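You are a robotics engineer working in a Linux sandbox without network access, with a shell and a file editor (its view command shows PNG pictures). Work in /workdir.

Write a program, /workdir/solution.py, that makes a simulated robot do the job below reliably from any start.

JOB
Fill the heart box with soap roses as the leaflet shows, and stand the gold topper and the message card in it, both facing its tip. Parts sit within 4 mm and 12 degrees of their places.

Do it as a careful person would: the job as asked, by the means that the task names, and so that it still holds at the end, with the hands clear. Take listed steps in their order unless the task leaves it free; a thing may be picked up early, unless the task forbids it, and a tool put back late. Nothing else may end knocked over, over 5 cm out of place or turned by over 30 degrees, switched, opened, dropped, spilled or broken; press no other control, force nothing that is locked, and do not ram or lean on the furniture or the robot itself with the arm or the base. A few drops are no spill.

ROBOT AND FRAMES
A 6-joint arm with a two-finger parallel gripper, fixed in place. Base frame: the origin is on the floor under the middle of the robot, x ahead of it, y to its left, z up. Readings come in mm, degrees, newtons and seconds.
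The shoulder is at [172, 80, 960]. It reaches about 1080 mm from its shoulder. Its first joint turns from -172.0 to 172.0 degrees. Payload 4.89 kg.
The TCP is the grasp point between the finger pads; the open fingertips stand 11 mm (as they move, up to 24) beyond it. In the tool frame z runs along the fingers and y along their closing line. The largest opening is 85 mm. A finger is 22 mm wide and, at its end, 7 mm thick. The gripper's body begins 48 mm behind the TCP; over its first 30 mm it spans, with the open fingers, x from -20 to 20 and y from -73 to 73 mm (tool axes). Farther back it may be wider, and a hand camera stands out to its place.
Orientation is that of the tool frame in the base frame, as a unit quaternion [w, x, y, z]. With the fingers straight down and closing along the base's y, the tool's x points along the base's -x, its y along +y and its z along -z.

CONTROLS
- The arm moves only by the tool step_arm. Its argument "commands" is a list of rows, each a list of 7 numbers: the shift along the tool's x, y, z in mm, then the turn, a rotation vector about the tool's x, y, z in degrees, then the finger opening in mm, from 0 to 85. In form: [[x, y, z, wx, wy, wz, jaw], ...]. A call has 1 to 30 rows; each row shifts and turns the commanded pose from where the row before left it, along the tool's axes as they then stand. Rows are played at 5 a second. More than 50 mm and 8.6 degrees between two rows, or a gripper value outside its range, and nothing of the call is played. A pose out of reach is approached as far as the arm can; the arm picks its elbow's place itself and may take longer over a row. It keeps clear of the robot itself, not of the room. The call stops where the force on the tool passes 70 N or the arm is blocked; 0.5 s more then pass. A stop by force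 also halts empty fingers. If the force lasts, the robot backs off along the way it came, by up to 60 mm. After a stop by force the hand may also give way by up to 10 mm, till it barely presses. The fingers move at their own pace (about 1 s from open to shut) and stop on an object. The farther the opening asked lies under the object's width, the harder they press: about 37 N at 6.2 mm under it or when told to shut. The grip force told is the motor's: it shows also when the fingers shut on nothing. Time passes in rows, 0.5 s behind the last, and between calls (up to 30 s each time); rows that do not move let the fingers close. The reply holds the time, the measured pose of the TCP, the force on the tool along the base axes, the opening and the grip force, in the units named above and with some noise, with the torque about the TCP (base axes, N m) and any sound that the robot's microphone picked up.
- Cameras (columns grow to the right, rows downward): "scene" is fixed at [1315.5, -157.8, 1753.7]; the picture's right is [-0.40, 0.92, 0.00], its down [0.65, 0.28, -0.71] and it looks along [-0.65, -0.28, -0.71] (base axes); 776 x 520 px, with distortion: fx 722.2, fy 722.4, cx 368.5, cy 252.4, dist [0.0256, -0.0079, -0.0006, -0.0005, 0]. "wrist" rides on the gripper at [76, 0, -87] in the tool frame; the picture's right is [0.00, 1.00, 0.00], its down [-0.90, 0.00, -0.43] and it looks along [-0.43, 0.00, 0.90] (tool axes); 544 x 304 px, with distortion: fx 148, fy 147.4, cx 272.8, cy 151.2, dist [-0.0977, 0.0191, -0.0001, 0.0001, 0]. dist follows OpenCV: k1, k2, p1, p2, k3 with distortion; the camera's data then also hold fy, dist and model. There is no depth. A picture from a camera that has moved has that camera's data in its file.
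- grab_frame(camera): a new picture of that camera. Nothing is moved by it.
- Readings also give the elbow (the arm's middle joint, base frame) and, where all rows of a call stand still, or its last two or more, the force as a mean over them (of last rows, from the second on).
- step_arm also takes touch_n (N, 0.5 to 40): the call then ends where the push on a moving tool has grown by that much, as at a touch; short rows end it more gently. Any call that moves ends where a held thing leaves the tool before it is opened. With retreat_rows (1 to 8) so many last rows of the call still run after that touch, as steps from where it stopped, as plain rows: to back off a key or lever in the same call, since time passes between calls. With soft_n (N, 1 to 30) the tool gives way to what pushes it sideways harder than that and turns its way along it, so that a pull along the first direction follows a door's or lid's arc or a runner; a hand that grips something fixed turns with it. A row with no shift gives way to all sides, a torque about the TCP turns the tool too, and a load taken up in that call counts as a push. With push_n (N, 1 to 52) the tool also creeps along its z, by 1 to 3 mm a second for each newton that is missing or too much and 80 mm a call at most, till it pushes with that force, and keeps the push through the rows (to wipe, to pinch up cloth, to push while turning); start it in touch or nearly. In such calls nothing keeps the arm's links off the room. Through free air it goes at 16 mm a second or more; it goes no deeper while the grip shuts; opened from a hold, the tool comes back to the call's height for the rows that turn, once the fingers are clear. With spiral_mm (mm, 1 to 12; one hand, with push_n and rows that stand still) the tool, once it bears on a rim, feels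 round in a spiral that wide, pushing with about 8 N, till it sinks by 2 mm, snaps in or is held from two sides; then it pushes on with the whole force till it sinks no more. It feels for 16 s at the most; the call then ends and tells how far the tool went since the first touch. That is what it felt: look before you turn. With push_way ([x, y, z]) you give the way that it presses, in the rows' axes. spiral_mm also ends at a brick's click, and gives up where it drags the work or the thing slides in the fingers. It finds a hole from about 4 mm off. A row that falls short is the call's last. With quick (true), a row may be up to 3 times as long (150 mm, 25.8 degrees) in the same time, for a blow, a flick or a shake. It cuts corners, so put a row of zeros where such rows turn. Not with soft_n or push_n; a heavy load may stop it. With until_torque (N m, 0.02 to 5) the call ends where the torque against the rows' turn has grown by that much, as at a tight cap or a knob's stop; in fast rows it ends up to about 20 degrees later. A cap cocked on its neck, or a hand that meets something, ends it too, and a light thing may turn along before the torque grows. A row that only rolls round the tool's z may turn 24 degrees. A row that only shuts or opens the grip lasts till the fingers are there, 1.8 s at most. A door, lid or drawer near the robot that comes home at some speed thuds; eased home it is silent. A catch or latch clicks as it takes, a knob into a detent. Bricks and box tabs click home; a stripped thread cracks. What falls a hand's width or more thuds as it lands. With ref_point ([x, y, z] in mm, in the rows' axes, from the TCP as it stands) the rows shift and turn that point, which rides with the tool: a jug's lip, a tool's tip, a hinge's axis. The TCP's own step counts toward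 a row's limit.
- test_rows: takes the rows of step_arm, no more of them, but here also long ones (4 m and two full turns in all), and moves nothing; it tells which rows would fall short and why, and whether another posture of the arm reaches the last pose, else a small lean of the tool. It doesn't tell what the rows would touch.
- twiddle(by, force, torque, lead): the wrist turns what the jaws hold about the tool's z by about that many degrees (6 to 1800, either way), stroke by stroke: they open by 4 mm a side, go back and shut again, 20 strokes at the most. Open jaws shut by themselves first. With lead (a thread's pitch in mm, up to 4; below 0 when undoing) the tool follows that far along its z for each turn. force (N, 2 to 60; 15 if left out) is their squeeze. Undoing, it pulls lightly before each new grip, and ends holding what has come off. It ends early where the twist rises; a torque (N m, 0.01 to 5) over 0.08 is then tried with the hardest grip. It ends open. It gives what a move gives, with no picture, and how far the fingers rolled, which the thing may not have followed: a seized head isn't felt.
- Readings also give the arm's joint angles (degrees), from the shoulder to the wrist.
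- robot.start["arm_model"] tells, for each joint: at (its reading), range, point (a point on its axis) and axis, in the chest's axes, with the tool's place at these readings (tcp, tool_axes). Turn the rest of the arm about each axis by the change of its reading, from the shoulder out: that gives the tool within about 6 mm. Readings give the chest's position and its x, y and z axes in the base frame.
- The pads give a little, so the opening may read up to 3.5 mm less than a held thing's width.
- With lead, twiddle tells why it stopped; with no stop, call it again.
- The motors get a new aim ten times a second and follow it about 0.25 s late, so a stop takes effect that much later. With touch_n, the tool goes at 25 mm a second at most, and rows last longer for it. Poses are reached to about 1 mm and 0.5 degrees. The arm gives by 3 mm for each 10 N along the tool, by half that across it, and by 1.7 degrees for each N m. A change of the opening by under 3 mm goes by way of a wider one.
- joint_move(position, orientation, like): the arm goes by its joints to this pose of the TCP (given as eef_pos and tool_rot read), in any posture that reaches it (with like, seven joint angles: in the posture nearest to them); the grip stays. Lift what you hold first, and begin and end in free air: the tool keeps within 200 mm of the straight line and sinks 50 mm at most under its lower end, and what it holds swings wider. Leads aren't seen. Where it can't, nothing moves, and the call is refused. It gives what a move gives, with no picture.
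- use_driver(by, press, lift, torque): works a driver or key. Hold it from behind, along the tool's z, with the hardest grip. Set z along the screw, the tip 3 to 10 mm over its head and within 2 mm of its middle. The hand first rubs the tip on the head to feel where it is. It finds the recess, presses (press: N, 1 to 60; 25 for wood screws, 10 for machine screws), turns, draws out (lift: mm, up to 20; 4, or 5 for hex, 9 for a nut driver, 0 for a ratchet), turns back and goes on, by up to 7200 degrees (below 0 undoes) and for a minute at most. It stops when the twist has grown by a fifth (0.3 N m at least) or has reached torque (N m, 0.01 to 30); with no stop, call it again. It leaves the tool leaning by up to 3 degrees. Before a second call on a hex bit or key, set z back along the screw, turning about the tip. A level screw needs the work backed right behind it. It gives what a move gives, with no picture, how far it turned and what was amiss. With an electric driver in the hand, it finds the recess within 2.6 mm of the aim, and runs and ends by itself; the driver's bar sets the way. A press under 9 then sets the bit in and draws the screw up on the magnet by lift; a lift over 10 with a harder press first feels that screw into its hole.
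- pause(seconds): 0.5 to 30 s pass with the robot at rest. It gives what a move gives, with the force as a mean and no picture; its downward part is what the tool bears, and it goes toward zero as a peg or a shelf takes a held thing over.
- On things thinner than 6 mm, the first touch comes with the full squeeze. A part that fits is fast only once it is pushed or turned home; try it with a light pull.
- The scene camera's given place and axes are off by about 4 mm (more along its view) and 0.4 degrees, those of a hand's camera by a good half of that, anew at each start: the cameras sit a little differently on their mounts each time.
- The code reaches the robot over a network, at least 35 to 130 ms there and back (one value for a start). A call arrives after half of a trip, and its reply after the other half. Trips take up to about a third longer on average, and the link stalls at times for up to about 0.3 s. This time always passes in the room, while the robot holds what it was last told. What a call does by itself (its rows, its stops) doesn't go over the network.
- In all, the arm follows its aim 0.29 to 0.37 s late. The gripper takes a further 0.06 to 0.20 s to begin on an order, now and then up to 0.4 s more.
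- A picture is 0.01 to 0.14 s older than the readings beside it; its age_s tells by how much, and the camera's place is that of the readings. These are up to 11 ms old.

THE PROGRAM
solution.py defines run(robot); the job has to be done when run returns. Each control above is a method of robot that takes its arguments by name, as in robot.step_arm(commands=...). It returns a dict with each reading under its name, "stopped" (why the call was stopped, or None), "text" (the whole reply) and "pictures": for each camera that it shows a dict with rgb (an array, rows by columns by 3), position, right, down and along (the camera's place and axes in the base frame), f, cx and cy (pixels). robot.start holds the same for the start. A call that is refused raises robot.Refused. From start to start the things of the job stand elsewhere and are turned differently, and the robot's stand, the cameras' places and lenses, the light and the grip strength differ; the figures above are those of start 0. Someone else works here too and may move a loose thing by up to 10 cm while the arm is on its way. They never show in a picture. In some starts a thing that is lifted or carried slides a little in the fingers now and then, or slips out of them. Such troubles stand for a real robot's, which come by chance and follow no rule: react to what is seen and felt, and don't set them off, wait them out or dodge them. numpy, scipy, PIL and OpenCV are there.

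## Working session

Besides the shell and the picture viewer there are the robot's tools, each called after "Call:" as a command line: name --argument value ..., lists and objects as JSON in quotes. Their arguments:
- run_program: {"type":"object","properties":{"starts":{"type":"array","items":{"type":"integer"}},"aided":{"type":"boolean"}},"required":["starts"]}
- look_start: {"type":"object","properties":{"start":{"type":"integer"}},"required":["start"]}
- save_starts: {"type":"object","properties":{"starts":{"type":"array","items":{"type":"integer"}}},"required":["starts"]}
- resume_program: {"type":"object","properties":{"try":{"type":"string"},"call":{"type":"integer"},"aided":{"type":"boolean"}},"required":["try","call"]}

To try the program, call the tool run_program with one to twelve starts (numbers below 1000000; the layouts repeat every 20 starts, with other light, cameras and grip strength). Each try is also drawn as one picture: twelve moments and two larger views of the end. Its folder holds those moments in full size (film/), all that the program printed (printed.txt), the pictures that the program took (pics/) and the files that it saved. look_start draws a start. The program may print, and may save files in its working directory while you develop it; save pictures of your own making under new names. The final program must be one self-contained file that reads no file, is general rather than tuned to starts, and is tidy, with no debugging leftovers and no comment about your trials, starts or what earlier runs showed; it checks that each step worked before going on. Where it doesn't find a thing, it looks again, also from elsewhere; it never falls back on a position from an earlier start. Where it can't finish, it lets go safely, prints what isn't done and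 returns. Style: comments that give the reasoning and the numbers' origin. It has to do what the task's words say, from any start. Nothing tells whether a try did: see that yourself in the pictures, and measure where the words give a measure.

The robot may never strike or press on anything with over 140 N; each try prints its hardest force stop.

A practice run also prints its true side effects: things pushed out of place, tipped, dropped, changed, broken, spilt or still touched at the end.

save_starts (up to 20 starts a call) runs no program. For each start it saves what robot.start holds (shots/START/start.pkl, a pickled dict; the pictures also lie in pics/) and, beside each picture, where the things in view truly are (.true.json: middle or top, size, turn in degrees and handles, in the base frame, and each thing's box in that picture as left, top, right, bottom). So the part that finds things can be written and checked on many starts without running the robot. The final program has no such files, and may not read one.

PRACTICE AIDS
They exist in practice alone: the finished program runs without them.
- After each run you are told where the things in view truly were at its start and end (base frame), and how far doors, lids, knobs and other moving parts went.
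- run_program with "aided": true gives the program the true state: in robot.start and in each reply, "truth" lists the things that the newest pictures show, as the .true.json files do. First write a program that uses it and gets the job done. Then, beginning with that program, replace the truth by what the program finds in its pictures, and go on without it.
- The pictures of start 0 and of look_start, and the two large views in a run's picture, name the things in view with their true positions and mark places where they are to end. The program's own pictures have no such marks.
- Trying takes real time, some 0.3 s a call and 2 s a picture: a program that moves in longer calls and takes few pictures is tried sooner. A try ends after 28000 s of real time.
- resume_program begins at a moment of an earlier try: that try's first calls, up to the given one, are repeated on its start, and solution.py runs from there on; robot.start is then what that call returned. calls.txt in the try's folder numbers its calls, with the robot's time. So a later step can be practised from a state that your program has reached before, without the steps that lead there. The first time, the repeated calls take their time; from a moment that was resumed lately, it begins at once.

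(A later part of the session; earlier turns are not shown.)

```bash
cd /workdir && ls && cat p1.py
```

```text
M.pkl
ba.py
build.py
crop.py
dbg.py
e0.npy
ed.py
geo.py
lib.py
log.txt
mont.py
p1.py
p2.py
p3.py
p4.py
pics
probe.py
res.py
runs
shots
solution.py
start0
t.py
v
"""Fills the heart box with soap roses, then stands the card and the topper in it.

The box is found first. Its holes calibrate the hand camera and its foam gives the white
balance and the working height. Every part is then looked at before it is gripped, measured
again as it hangs in the fingers, and let go only when its depth shows that it is seated.

Lengths are in mm, angles in degrees and forces in N. The sizes of the parts were measured
on the parts themselves; where they stand is always taken from the pictures.
"""
import itertools
from dataclasses import dataclass

import cv2
import numpy as np
from scipy import ndimage
from scipy.optimize import least_squares
from scipy.spatial.transform import Rotation

# The box, in its own frame: origin on the foam at the middle hole, v toward the tip, u across.
HOLE_PITCH = 47.0
TOPPER_HOLE = (-89.8, -87.8)
SLOT_MIDDLE, SLOT_LENGTH = (0.0, -83.2), 44.0
HALF_OUTLINE = [(0, -103), (22, -121), (38, -127), (60, -130), (84, -124), (102, -112),
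                (116, -92), (121, -78), (130, -22), (127, 0), (110, 23), (22, 114), (6, 125)]
OUTLINE = np.array(HALF_OUTLINE + [(-u, v) for u, v in HALF_OUTLINE[:0:-1]], np.float32)
FOAM_RGB = np.array([115.0, 150.0, 110.0])  # the foam in a light in which the racks are grey

# The leaflet's steps 2 (white and pink) and 3 (red), in hole pitches.
LEAFLET = [(colour, (i * HOLE_PITCH, j * HOLE_PITCH)) for colour, cells in (
    ("white", [(0, 0)]),
    ("pink", [(1, -1), (1, 0), (-1, -1), (-1, 0), (0, 1)]),
    ("red", [(0, -1), (1, -2), (2, -1), (2, 0), (1, 1), (-1, -2), (-2, -1), (-2, 0), (-1, 1),
             (0, 2)])) for i, j in cells]
HOLES = [hole for _, hole in LEAFLET] + [TOPPER_HOLE]

# The parts and what holds them. All stand on one board, so heights are given from the foam.
HEAD_RADIUS, HEAD_HEIGHT, STEM_LENGTH = 18.5, 27.0, 22.0
RACK_PITCH, RACK_TOP = 58.0, -20.0
ROSE_TOP = RACK_TOP + HEAD_HEIGHT
HOLDER_SIZE, HOLDER_TOP = (66.0, 32.0), -32.0
CARD_WIDTH, CARD_HEIGHT, CARD_TOP, CARD_DEPTH = 42.0, 120.0, 74.0, 26.0
HEART_WIDTH, TOPPER_HEIGHT, TOPPER_TOP, TOPPER_DEPTH = 42.0, 99.0, 57.0, 22.0

SHOULDER, ARM_REACH = np.array([172.0, 80.0, 960.0]), 1080.0

UP = np.array([0.0, 0.0, 1.0])


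def heading(yaw):
    return np.array([np.cos(np.radians(yaw)), np.sin(np.radians(yaw)), 0.0])


def yaw_of(vector):
    return np.degrees(np.arctan2(vector[1], vector[0]))


def wrap(angle):
    return (angle + 180.0) % 360.0 - 180.0


def apart(a, b):
    """The distance of two points as seen from above."""
    return np.hypot(a[0] - b[0], a[1] - b[1])


def unit(vector):
    return vector / np.linalg.norm(vector)


def rectangle(length, width):
    return np.array([(-1, -1), (1, -1), (1, 1), (-1, 1)]) * (length / 2, width / 2)


@dataclass
class Frame:
    """A level frame: an origin and the heading of its u axis."""
    origin: np.ndarray
    yaw: float

    def at(self, uv, height=0.0):
        uv = np.asarray(uv, float)
        return (self.origin + uv[..., :1] * heading(self.yaw)
                + uv[..., 1:] * heading(self.yaw + 90) + height * UP)

    def local(self, points):
        return (points - self.origin) @ np.stack([heading(self.yaw), heading(self.yaw + 90)], 1)


# ---------------------------------------------------------------------------- pictures

class View:
    """A picture and its camera. mount: shift and turn of the camera from its given place."""

    def __init__(self, picture, mount=np.zeros(6), balance=np.ones(3)):
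        self.picture, self.balance = picture, balance
        given = Rotation.from_matrix(
            np.stack([picture["right"], picture["down"], picture["along"]], 1))
        self.eye = np.asarray(picture["position"], float) + given.apply(mount[:3])
        self.axes = (given * Rotation.from_rotvec(np.radians(mount[3:]))).as_matrix()
        self.lens = np.array([[picture["f"], 0, picture["cx"]],
                              [0, picture["fy"], picture["cy"]], [0, 0, 1]])
        self.dist = np.asarray(picture["dist"], float)

    def pixels(self, points):
        local = (np.asarray(points, float) - self.eye) @ self.axes
        depth = np.maximum(local[..., 2], 1e-3)
        x, y = local[..., 0] / depth, local[..., 1] / depth
        k1, k2, p1, p2, k3 = self.dist
        r2 = x * x + y * y
        radial = 1 + r2 * (k1 + r2 * (k2 + r2 * k3))
        bent = np.stack([x * radial + 2 * p1 * x * y + p2 * (r2 + 2 * x * x),
                         y * radial + 2 * p2 * x * y + p1 * (r2 + 2 * y * y)], -1)
        return np.clip(bent * self.lens.diagonal()[:2] + self.lens[:2, 2], -1e4, 1e4)

    def on_level(self, pixels, z):
        """Where the rays of these pixels meet the level z."""
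        flat = cv2.undistortPointsIter(np.asarray(pixels, float).reshape(-1, 1, 2), self.lens,
                                       self.dist, None, None, (cv2.TERM_CRITERIA_COUNT, 40, 0))
        rays = np.c_[flat.reshape(-1, 2), np.ones(len(flat))] @ self.axes.T
        return self.eye + rays * ((z - self.eye[2]) / rays[:, 2:])

    def colours(self, points):
        """The white-balanced colours seen toward a 2D array of points; black off the picture."""
        pixels = self.pixels(points).astype(np.float32)
        rgb = cv2.remap(np.asarray(self.picture["rgb"], np.float32), pixels[..., 0],
                        pixels[..., 1], cv2.INTER_CUBIC)
        return np.maximum(rgb * self.balance, 1.0).astype(np.float32)


class Plan:
    """A picture redrawn to scale on a level square round a frame's origin."""

    def __init__(self, view, frame, half, cell):
        steps = np.arange(-round(half / cell), round(half / cell) + 1) * cell
        self.cell = cell
        self.uv = np.stack(np.meshgrid(steps, steps), -1)
        self.points = frame.at(self.uv)
        self.rgb = view.colours(self.points)

    def middle(self, weights):
        return np.tensordot(weights, self.points, 2) / weights.sum()

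    def disc(self, radius):
        size = 2 * round(radius / self.cell) + 1
        return cv2.getStructuringElement(cv2.MORPH_ELLIPSE, (size, size))

    def kernel(self, outline, yaw, margin):
        """Weights that reward what lies inside an outline and punish what lies just outside.
        A mask that fills the outline exactly sums to 1."""
        half = int((np.linalg.norm(outline, axis=1).max() + margin) / self.cell) + 1
        corners = Frame(np.zeros(3), yaw).at(outline)[:, :2] / self.cell + half
        inside = cv2.fillPoly(np.zeros((2 * half + 1,) * 2, np.uint8),
                              [np.round(corners * 16).astype(np.int32)], 1, shift=4)
        return np.float32((2.0 * inside - cv2.dilate(inside, self.disc(margin))) / inside.sum())

    def match(self, mask, outline, margin, reach, yaws=range(-180, 180, 10)):
        """The score and frame of the outline's best fit to a mask, within reach of the middle."""
        too_far = np.linalg.norm(self.uv, axis=-1) > reach

        def best_at(yaw):
            fit = cv2.filter2D(mask.astype(np.float32), -1, self.kernel(outline, yaw, margin),
                               borderType=cv2.BORDER_CONSTANT)
            fit[too_far] = -1
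            return fit.max(), Frame(self.points[np.unravel_index(fit.argmax(), fit.shape)], yaw)

        _, coarse = max(map(best_at, yaws), key=lambda fit: fit[0])
        return max(map(best_at, coarse.yaw + np.arange(-6.0, 7.0)), key=lambda fit: fit[0])


# Colours are told by their ratios, which shadow and exposure leave alone. Balanced, the foam
# reads 115/150/110, red 60/12/13, pink 90/53/65, yellow 95/72/17, the racks 95/95/95 and the
# board 135/113/80. The limits lie about midway between these.

def is_foam(rgb):
    red, green, blue = np.moveaxis(rgb, -1, 0)
    return (green > 1.08 * red) & (green > 1.13 * blue) & (green > 25)


def is_rosy(rgb):
    red, green, blue = np.moveaxis(rgb, -1, 0)
    return (red + blue > 2.4 * green) & (red > 1.25 * green) & (red > 14)


def is_golden(rgb):
    red, green, blue = np.moveaxis(rgb, -1, 0)
    return (blue < 0.48 * green) & (red > green) & (red < 1.9 * green) & (green > 18)


def is_grey(rgb):
    red, green, blue = np.moveaxis(rgb, -1, 0)
    neutral = (blue > 0.85 * red) & (abs(red + blue - 2 * green) < 0.16 * green)
    return neutral & (green > 25) & (green < 160)  # brighter: the card, or glare on the table


def is_wood(rgb):
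    red, green, blue = np.moveaxis(rgb, -1, 0)
    return (red > green) & (red < 1.45 * green) & (blue < 0.88 * green) & (blue > 0.5 * green)


# ---------------------------------------------------------------------------- finding things

def match_box(view, around, reach, yaws=range(-180, 180, 10)):
    """The heart that best holds the green near a point on the foam's level, and its score."""
    plan = Plan(view, Frame(around, 0.0), reach + 160, 3.0)
    return plan.match(is_foam(plan.rgb), OUTLINE, 24, reach, yaws)


def find_empty_box(view):
    """The empty box at any height, or None. A green patch has the foam's area on one level
    only; there it must also have its shape, which the mat and the leaflet's drawings lack."""
    mask = is_foam(cv2.GaussianBlur(np.asarray(view.picture["rgb"], np.float32), (0, 0), 1))
    contours, _ = cv2.findContours(mask.astype(np.uint8), cv2.RETR_EXTERNAL, cv2.CHAIN_APPROX_NONE)
    best_score, best = 0.75, None
    for contour in contours:
        if cv2.contourArea(contour) < 1000:
            continue
        rim = view.on_level(contour, view.eye[2] - 1000) - view.eye
        area = cv2.contourArea(rim[:, :2].astype(np.float32))
        middle = view.eye + rim.mean(0) * np.sqrt(cv2.contourArea(OUTLINE) / area)
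        if np.linalg.norm(middle - SHOULDER) < ARM_REACH:
            score, box = match_box(view, middle, 60)
            if score > best_score:
                best_score, best = score, box
    return best


def dark_marks(plan):
    """By what fraction each cell is darker than the foam round it. Closing over 14 mm wipes
    out holes (5 mm) and the slot, and keeps shadows and roses, which thus don't count."""
    green = plan.rgb[..., 1]
    return 1 - green / cv2.morphologyEx(green, cv2.MORPH_CLOSE, plan.disc(7))


def find_hole(view, guess, reach):
    """The middle of the dark dot on foam nearest to a guess, or None."""
    if view.eye[2] - guess[2] < 0.55 * apart(view.eye, guess):  # too flat a view smears it
        return None
    plan = Plan(view, Frame(guess, 0.0), reach + 12, 0.5)
    dark, foam = dark_marks(plan), is_foam(plan.rgb)
    labels, count = ndimage.label(dark > 0.2)
    dots = []
    for label in range(1, count + 1):
        spot = labels == label
        if dark[spot].max() < 0.33:
            continue
        core = spot & (dark > 0.45 * dark[spot].max())
        middle = plan.middle(core * (dark - 0.45 * dark[spot].max()))
        away = np.linalg.norm(plan.points - middle, axis=-1)
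        if (apart(middle, guess) < reach and away[core].max() < 6.5 and core.sum() > 16
                and foam[(away > 5) & (away < 8)].mean() > 0.7):
            dots.append(middle)
    return min(dots, key=lambda dot: apart(dot, guess), default=None)


def find_holes(view, box, holes, reach):
    found = {hole: find_hole(view, box.at(hole), reach) for hole in holes}
    return {hole: place for hole, place in found.items() if place is not None}


def calibrate(pictures, box):
    """The hand camera's mount error and the box's frame that together best explain the holes
    in several pictures. Returns them with the median misfit in pixels."""
    mount = np.zeros(6)
    # The first round uses the first picture alone, to which the guess of the box belongs.
    for used, reach in ((pictures[:1], 14), (pictures, 16), (pictures, 5)):
        sightings = []
        for picture in used:
            view = View(picture, mount)
            found = find_holes(view, box, HOLES, reach)
            if len(found) >= 6:
                sightings.append((picture, list(found), view.pixels(list(found.values()))))
        if len(sightings) < min(3, len(used)):
            return mount, box, np.inf

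        def misfit(x):
            frame = Frame(x[6:9], x[9])
            errors = [(View(picture, x[:6]).pixels(frame.at(holes)) - pixels).ravel()
                      for picture, holes, pixels in sightings]
            # A weak pull to the given mount: 4 mm or 0.3 degrees count as a tenth of a pixel.
            return np.concatenate(errors + [x[:3] * 0.1 / 4, x[3:6] * 0.1 / 0.3])

        fit = least_squares(misfit, np.r_[mount, box.origin, box.yaw], loss="soft_l1", f_scale=0.2)
        mount, box = fit.x[:6], Frame(fit.x[6:9], fit.x[9])
    return mount, box, np.median(abs(fit.fun))
```

```bash
cd /workdir && cat p2.py p3.py
```

```text
@dataclass(eq=False)
class Rose:
    colour: str
    top: np.ndarray  # the middle of the top of its head


def find_roses(view, around, reach):
    """The red, pink and yellow roses whose tops are level with a point, near that point."""
    # Seen at a slant, a head's outline is centred on a point about 7 mm under its top.
    plan = Plan(view, Frame(around - 7 * UP, 0.0), reach + 35, 1.5)
    head, ring = plan.disc(16), plan.disc(28)
    roses = []
    for mask, yellow in ((is_rosy(plan.rgb), False), (is_golden(plan.rgb), True)):
        inner, outer = (cv2.filter2D(mask.astype(np.float32), -1, k.astype(np.float32))
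                        for k in (head, ring))
        fit = ndimage.gaussian_filter((1.5 * inner - 0.5 * outer) / head.sum(), 1.5)
        for peak in np.argwhere((fit > 0.55) & (fit == ndimage.maximum_filter(fit, 21))):
            middle = plan.points[tuple(peak)]
            for _ in range(3):
                middle = plan.middle(mask & (np.linalg.norm(plan.points - middle, axis=-1) < 24))
            red, green, _ = plan.rgb[np.linalg.norm(plan.points - middle, axis=-1) < 12].mean(0)
            colour = "yellow" if yellow else "red" if red > 2.7 * green else "pink"
            if apart(middle, around) < reach:
                roses.append(Rose(colour, middle + 7 * UP))
    return roses


RACK_CELLS = RACK_PITCH * np.array(list(itertools.product((-1, 0, 1), repeat=2)), float)


def find_racks(roses):
    """The frames of the 3 x 3 grids in which most of these roses stand."""
    tops, racks = [rose.top for rose in roses], []
    while True:
        best_count, best = 5, None
        for a, b in itertools.combinations(tops, 2):
            if abs(apart(a, b) - RACK_PITCH) > 7:
                continue
            for cell in RACK_CELLS:
                rack = Frame(Frame(a, yaw_of(b - a)).at(cell), yaw_of(b - a))
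                count = sum(min(apart(place, top) for top in tops) < 12
                            for place in rack.at(RACK_CELLS))
                if count > best_count:
                    best_count, best = count, rack
        if best is None:
            return racks
        pairs = [(cell, top) for cell in RACK_CELLS for top in tops
                 if apart(best.at(cell), top) < 15]
        racks.append(fit_frame(best, *zip(*pairs)))
        tops = [top for top in tops if abs(best.local(top)).max() > 1.4 * RACK_PITCH]


def fit_frame(frame, model, seen, stiffness=0.0):
    """The level frame that best lays the model's points on those seen. stiffness (mm for each
    degree) holds the old yaw where the points are too few or too close to tell a new one."""
    def misfit(x):
        fitted = Frame(np.r_[x[:2], frame.origin[2]], x[2])
        return np.r_[(fitted.at(model) - seen)[:, :2].ravel(), stiffness * (x[2] - frame.yaw)]

    x = least_squares(misfit, np.r_[frame.origin[:2], frame.yaw], loss="soft_l1", f_scale=0.7).x
    return Frame(np.r_[x[:2], frame.origin[2]], x[2])


def is_white_rose(view, top):
    """Whether a rack's cell holds the white rose. It is as grey as the rack, but its petals
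    give a grain of 0.05 and more, and the bare rack under 0.035."""
    plan = Plan(view, Frame(top - 3 * UP, 0.0), 20, 1.0)
    head = np.linalg.norm(plan.uv, axis=-1) < 16
    shade = np.log(plan.rgb.mean(-1))
    grain = np.percentile(abs(shade - ndimage.gaussian_filter(shade, 3))[head], 60)
    log('  white?', top.round(), round(float(grain), 3), is_grey(plan.rgb)[head].mean().round(2), np.median(plan.rgb[head]))  # dbg
    return grain > 0.04 and is_grey(plan.rgb)[head].mean() > 0.7 and np.median(plan.rgb[head]) > 50


def find_grey_blocks(view, around, reach):
    """The middles of grey patches on wood, as small as the stand or the holder with its sides."""
    plan = Plan(view, Frame(around, 0.0), reach, 2.0)
    mask = cv2.morphologyEx(is_grey(plan.rgb).astype(np.uint8), cv2.MORPH_OPEN, plan.disc(5))
    labels, count = ndimage.label(cv2.morphologyEx(mask, cv2.MORPH_CLOSE, plan.disc(4)))
    wood, blocks = is_wood(plan.rgb), []
    for label in range(1, count + 1):
        patch = labels == label
        if 500 < patch.sum() * plan.cell ** 2 < 5000:
            away = ndimage.distance_transform_edt(~patch) * plan.cell
            # The blocks read about 120; stray patches on the fingers or the floor, under 80.
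            if wood[(away > 5) & (away < 20)].mean() > 0.55 and np.median(plan.rgb[patch]) > 88:
                blocks.append(plan.middle(patch))
    return sorted(blocks, key=lambda block: apart(block, around))


def find_holder(view, around):
    """The frame of the card's holder (u along its slit), seen from straight above, or None."""
    plan = Plan(view, Frame(around, 0.0), 75, 1.0)
    # Holder and card, which hides part of it, are both bluer than the board.
    pale = plan.rgb[..., 2] > 0.76 * plan.rgb[..., 0]
    score, holder = plan.match(pale, rectangle(*HOLDER_SIZE), 8, 28)
    print('  holder score', round(float(score), 2), holder)  # dbg
    if score < 0.65:
        return None
    # A card twisted by over a degree jams in the slit. The true yaw is the one along which the
    # edges of holder, slit and card, averaged over their length, come out sharpest.
    grid = np.stack(np.meshgrid(np.arange(-28, 28.1, 0.5), np.arange(-24, 24.1, 0.25)), -1)
    yaws = holder.yaw + np.arange(-8, 8.05, 0.1)
    sharpness = [np.sum(np.diff(view.colours(Frame(holder.origin, yaw).at(grid))[..., 2].mean(1)) ** 2)
                 for yaw in yaws]
    return Frame(holder.origin, yaws[np.argmax(ndimage.gaussian_filter1d(sharpness, 5))])


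def find_topper(view, around):
    """The frame of the topper's heart (u along its face), or None. From above it is a bar that
    is yellower than the board, glints and all."""
    plan = Plan(view, Frame(around, 0.0), 36, 0.5)
    yellow = plan.rgb[..., 1] - plan.rgb[..., 2]
    gold = np.clip(yellow / np.percentile(yellow, 65) - 1.15, 0, 0.3) / 0.3
    score, heart = plan.match(gold, rectangle(HEART_WIDTH, 5), 4, 15)
    print('  topper score', round(float(score), 2), heart)  # dbg
    return heart if score > 0.4 else None


def shows_message(view, top):
    """Whether red writing shows on a card. top: the frame of its top edge (u along it).
    The writing lies 10 to 25 mm under that edge and reads 1.14 or more; blank card, 1.01."""
    across, under = np.meshgrid(np.arange(-14, 14, 0.5), np.arange(8, 32, 0.5))
    rgb = view.colours(top.at(np.stack([across, 0 * across], -1)) - under[..., None] * UP)
    paper, ink = np.percentile((rgb[..., 0] + rgb[..., 2]) / (2 * rgb[..., 1]), [30, 97])
    print('  message', round(float(paper), 2), round(float(ink / paper), 3))  # dbg
    return 0.88 < paper < 1.05 and ink > 1.06 * paper


def find_slot(view, guess):
    """The frame of the card's slot near a guess of it, or None."""
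    plan = Plan(view, guess, 40, 0.5)
    near = (abs(plan.uv[..., 0]) < SLOT_LENGTH / 2 + 7) & (abs(plan.uv[..., 1]) < 7)
    dark = dark_marks(plan) * near
    labels, count = ndimage.label((dark > 0.5 * dark.max()) & ~is_rosy(plan.rgb))
    if dark.max() < 0.3 or count == 0:
        return None
    line = labels == 1 + np.argmax(np.bincount(labels.ravel())[1:])
    u, v = plan.uv[line].T
    slope, offset = np.polyfit(u, v, 1, w=np.sqrt(dark[line]))
    ends = np.percentile(u, [2, 98])
    print('  slot', ends.round(1), round(offset, 2), round(np.degrees(slope), 2), dark.max().round(2))  # dbg
    if abs(ends[1] - ends[0] - SLOT_LENGTH) > 5:
        return None
    middle = ends.mean()
    return Frame(guess.at((middle, offset + slope * middle)), guess.yaw + np.degrees(slope))


def find_end(view, root, end, length, contrast, swing):
    """The pixel at which a thin thing that runs from root toward end really ends, and how
    strongly it stands out. It may have swung about root by up to swing mm at its end.

    contrast is a picture that is high on the thing and zero on the foam. The end is where the
    last `length` mm stand out most from their flanks, and what lies beyond them least."""
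    tip, base, inner = view.pixels([end, root, end + unit(root - end) * length])
    span = np.linalg.norm(tip - inner)
    reach = swing * view.lens[0, 0] / np.linalg.norm(end - view.eye)
    shifts = np.arange(-reach, reach, 0.2)
    tips = tip + np.stack(np.meshgrid(shifts, shifts), -1).reshape(-1, 1, 2)
    along = (tips - base) / np.linalg.norm(tips - base, axis=-1, keepdims=True)
    aside = along[..., ::-1] * (1, -1)

    def ridge(first, last):
        line = tips + along * np.linspace(first, last, 10)[:, None]
        middle, left, right = (
            ndimage.map_coordinates(contrast, (line + side * aside).T[::-1], order=1).T
            for side in (0, -4, 4))
        return middle - np.maximum(left, right)

    # Only an unbroken line can be the thing, which rules out holes. Of the ends of such lines,
    # the true one has the sharpest step.
    body = ridge(-span, -2).min(1)
    step = ridge(-2.5, 0).mean(1) - ridge(0, 2.5).mean(1).clip(0)
    best = np.argmax(np.where(body >= 0.4 * body.max(), step, -np.inf))
    # Sideways, the middle of the last few pixels is more exact than the best step.
    sides = np.linspace(-3, 3, 25)
    patch = (tips[best] + along[best] * np.linspace(-5, -1, 9)[:, None])[:, None] \
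        + aside[best] * sides[:, None]
    profile = ndimage.map_coordinates(contrast, patch.T[::-1], order=1).mean(1)
    weights = (profile - (profile.max() + max(profile[0], profile[-1])) / 2).clip(1e-9)
    return tips[best, 0] + aside[best, 0] * np.average(sides, weights=weights), body[best]


def darkness(view):
    """A picture that is high on a dark green stem and zero on foam."""
    green = np.asarray(view.picture["rgb"], np.float32)[..., 1]
    return 1 - green / np.maximum(cv2.morphologyEx(green, cv2.MORPH_CLOSE, np.ones((11, 11))), 1)


def warmth(view):
    """A picture that is high on cream and gold and zero on foam, whether lit or shaded."""
    rgb = view.picture["rgb"] * view.balance / FOAM_RGB
    return (rgb[..., 0] - rgb[..., 1]).astype(np.float32)


# ---------------------------------------------------------------------------- the arm

class Trouble(Exception):
    """A step didn't work."""


class Slipped(Trouble):
    """The part is no longer in the fingers."""


CAMERA = np.array([76.0, 0.0, -87.0])  # in the tool frame


def hand(yaw, lean=0.0):
    """The hand pointing down with its camera toward yaw. A positive lean tips it toward the
    camera's side, so that the camera sees more of what hangs under the fingers."""
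    upright = np.stack([heading(yaw), -heading(yaw + 90), -UP], 1)
    return Rotation.from_matrix(upright) * Rotation.from_rotvec([0, -np.radians(lean), 0])


def hand_points():
    """Points 6 mm apart throughout the lower hand, opened for a rose, in the tool frame."""
    blocks = [((-11, 11), (23, 31), (-17, 22)),      # a pad
              ((-19, 19), (23, 53), (-40, -17)),     # its knuckle
              ((-20, 20), (0, 73), (-90, -40)),      # the links
              ((-58, 38), (0, 38), (-130, -88)),     # the body
              ((64, 100), (0, 15), (-125, -86))]     # the camera
    half = np.array([point for block in blocks for point in itertools.product(
        *(np.linspace(low, high, int((high - low) / 6) + 2) for low, high in block))])
    return np.vstack([half, half * (1, -1, 1)])


class Arm:
    """Moves to poses in the base frame. step_arm adds its rows to the pose last commanded,
    so that pose (aim) is kept here beside the measured one."""

    def __init__(self, robot):
        self.robot, self.jaw = robot, 85.0
        self.read(robot.start)
        self.aim, self.aim_turn = self.place, self.turn

    def read(self, reply):
        w, x, y, z = reply["tool_rot"]
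        self.place, self.turn = np.array(reply["eef_pos"], float), Rotation.from_quat([x, y, z, w])
        self.width = reply["gripper_width"]
        self.force, self.torque = np.array(reply["ft_force"]), np.array(reply["torque"])

    def point(self, in_tool):
        return self.place + self.turn.apply(in_tool)

    def rows(self, place, turn, step):
        """Equal rows from the aim to a pose, within the limits of 50 mm and 8.6 degrees."""
        shift, twist = place - self.aim, (self.aim_turn.inv() * turn).as_rotvec()
        count = int(max(np.linalg.norm(shift) / step, np.degrees(np.linalg.norm(twist)) / 8)) + 1
        turns = self.aim_turn * Rotation.from_rotvec(np.outer(np.arange(count) / count, twist))
        return [[*row.tolist(), *np.degrees(twist / count).tolist(), self.jaw]
                for row in turns.inv().apply(shift / count)]

    def reaches(self, place, turn):
        reply = self.robot.test_rows(commands=self.rows(place, turn, 400)[:30])
        return "every row is in reach" in reply["text"]

    def move(self, place=None, turn=None, jaw=None, step=45.0, rest=0, **options):
        """One straight move, then `rest` still rows. Returns why it stopped early, or None."""
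        place = self.aim if place is None else place
        turn = self.aim_turn if turn is None else turn
        self.jaw = self.jaw if jaw is None else float(jaw)
        rows = self.rows(place, turn, step) + [[0.0] * 6 + [self.jaw]] * rest
        for first in range(0, len(rows), 30):
            reply = self.robot.step_arm(commands=rows[first:first + 30], **options)
            self.read(reply)
            log('   mv %.1f' % reply['time_s'], place.round(1), (self.place - place).round(1), 'w', self.width, reply['grip_force'], reply['ft_force'], reply['torque'], str(reply['stopped'])[:45])  # dbg
            if reply["stopped"]:
                self.aim, self.aim_turn = self.place, self.turn
                if "left the tool" in reply["stopped"]:
                    raise Slipped("it slipped out of the fingers")
                return reply["stopped"]
        # A row out of reach ends a call without a stop. Otherwise the arm is within 5 mm.
        if np.linalg.norm(self.place - place) > 9 or (self.turn.inv() * turn).magnitude() > 0.04:
            log(reply['text'])  # dbg
            self.aim, self.aim_turn = self.place, self.turn
            return "fell short"
        self.aim, self.aim_turn = place, turn
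        return None

    def go(self, place=None, turn=None, **options):
        """A move through free air, which nothing should stop."""
        place = self.aim if place is None else place
        turn = self.aim_turn if turn is None else turn
        stopped = self.move(place, turn, **options)
        if stopped == "fell short":  # or the aim was out of step, which that has mended
            stopped = self.move(place, turn, **options)
        if stopped:
            raise Trouble(f"the arm {stopped}")

    def rise(self, z, **options):
        if self.aim[2] < z - 1:
            self.go(np.r_[self.aim[:2], z], **options)

    def travel(self, place, turn, height, **options):
        """Up to a height, across, and down to a pose."""
        self.rise(height)
        over = np.r_[place[:2], max(height, place[2])]
        # The wrist can't turn the camera through the side that faces away from the robot.
        side = bearing(place)
        before, after = (wrap(yaw_of(t.apply([1, 0, 0])) - side) for t in (self.aim_turn, turn))
        if abs(after - before) > 170:
            self.go((self.aim + over) / 2, hand(side + (before + after) / 2))
        if over[2] > place[2] + 1:
            self.go(over, turn)
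        self.go(place, turn, **options)

    def settle(self, in_tool, goal, tolerance):
        """Brings a point of the tool to a goal nearby, unless it touches something. The joints
        stick and leave 1 to 3 mm of error, which the readings show, so it is commanded away."""
        for _ in range(6):
            error = goal - self.point(in_tool)
            if (np.linalg.norm(error * (1, 1, 0.3)) < tolerance
                    or self.move(self.aim + error * 0.85, step=3, rest=1, touch_n=5)):
                return

    def give_way(self):
        """Yields a little to the twist and the side load on a part that binds in a slit."""
        self.go(rest=3)  # still rows give the load as a mean
        print('binds', self.force, self.torque)  # dbg
        twist = np.radians(np.clip(5 * self.torque[2], -1, 1))
        self.go(self.aim + np.r_[np.clip(0.3 * self.force[:2], -1, 1), 0],
                Rotation.from_rotvec(twist * UP) * self.aim_turn, rest=1)

    def draw_out(self, length):
        """Lifts a gripped part out of its holder. The board is loose and would come along with
        a part that binds, so the pull is kept to 3 N."""
        top = self.aim[2] + length
        for _ in range(6):
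            if not self.move(np.r_[self.aim[:2], top], step=3, touch_n=3):
                return
            self.give_way()
        raise Trouble("it is stuck in its holder")

    def lower(self, depth, force, step):
        """Goes down until it touches with this force. Returns whether it did."""
        return bool(self.move(self.aim - depth * UP, step=step, touch_n=force))


def bearing(place):
    """The heading from a place to the robot. With the camera on that side the hand leans away
    from the robot, which lengthens its reach, and keeps off whatever stands behind the work."""
    return yaw_of(SHOULDER - place)


@dataclass
class Held:
    """A part in the fingers, in the tool frame. Where it slides, it swings about the pads."""
    pivot: np.ndarray  # where the pads hold it
    foot: np.ndarray   # the middle of its lower end
    mark: np.ndarray   # the point of that end which the camera sees
    width: float       # the opening at which it was gripped
    home: np.ndarray   # where its foot stood, in the base frame, and
    home_turn: Rotation  # how the hand was turned there

    @property
    def axis(self):
        return unit(self.foot - self.pivot)

    def swing_to(self, eye, ray):
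        """Swings it until its mark lies on a ray from the camera."""
        arm, to_pivot = self.mark - self.pivot, self.pivot - eye
        beyond = np.sqrt(max(arm @ arm - to_pivot @ to_pivot + (ray @ to_pivot) ** 2, 0))
        seen = eye + ray * (ray @ to_pivot + beyond)
        swing = turn_between(arm, seen - self.pivot)
        self.foot, self.mark = self.pivot + swing.apply([self.foot - self.pivot, arm])

    def lengthen(self, by):
        shift = self.axis * by
        self.foot, self.mark = self.foot + shift, self.mark + shift


def turn_between(a, b):
    """The smallest turn that takes one direction to another."""
    axis = np.cross(unit(a), unit(b))
    sine = np.linalg.norm(axis)
    return Rotation.from_rotvec(axis * np.arctan2(sine, unit(a) @ unit(b)) / max(sine, 1e-9))
```

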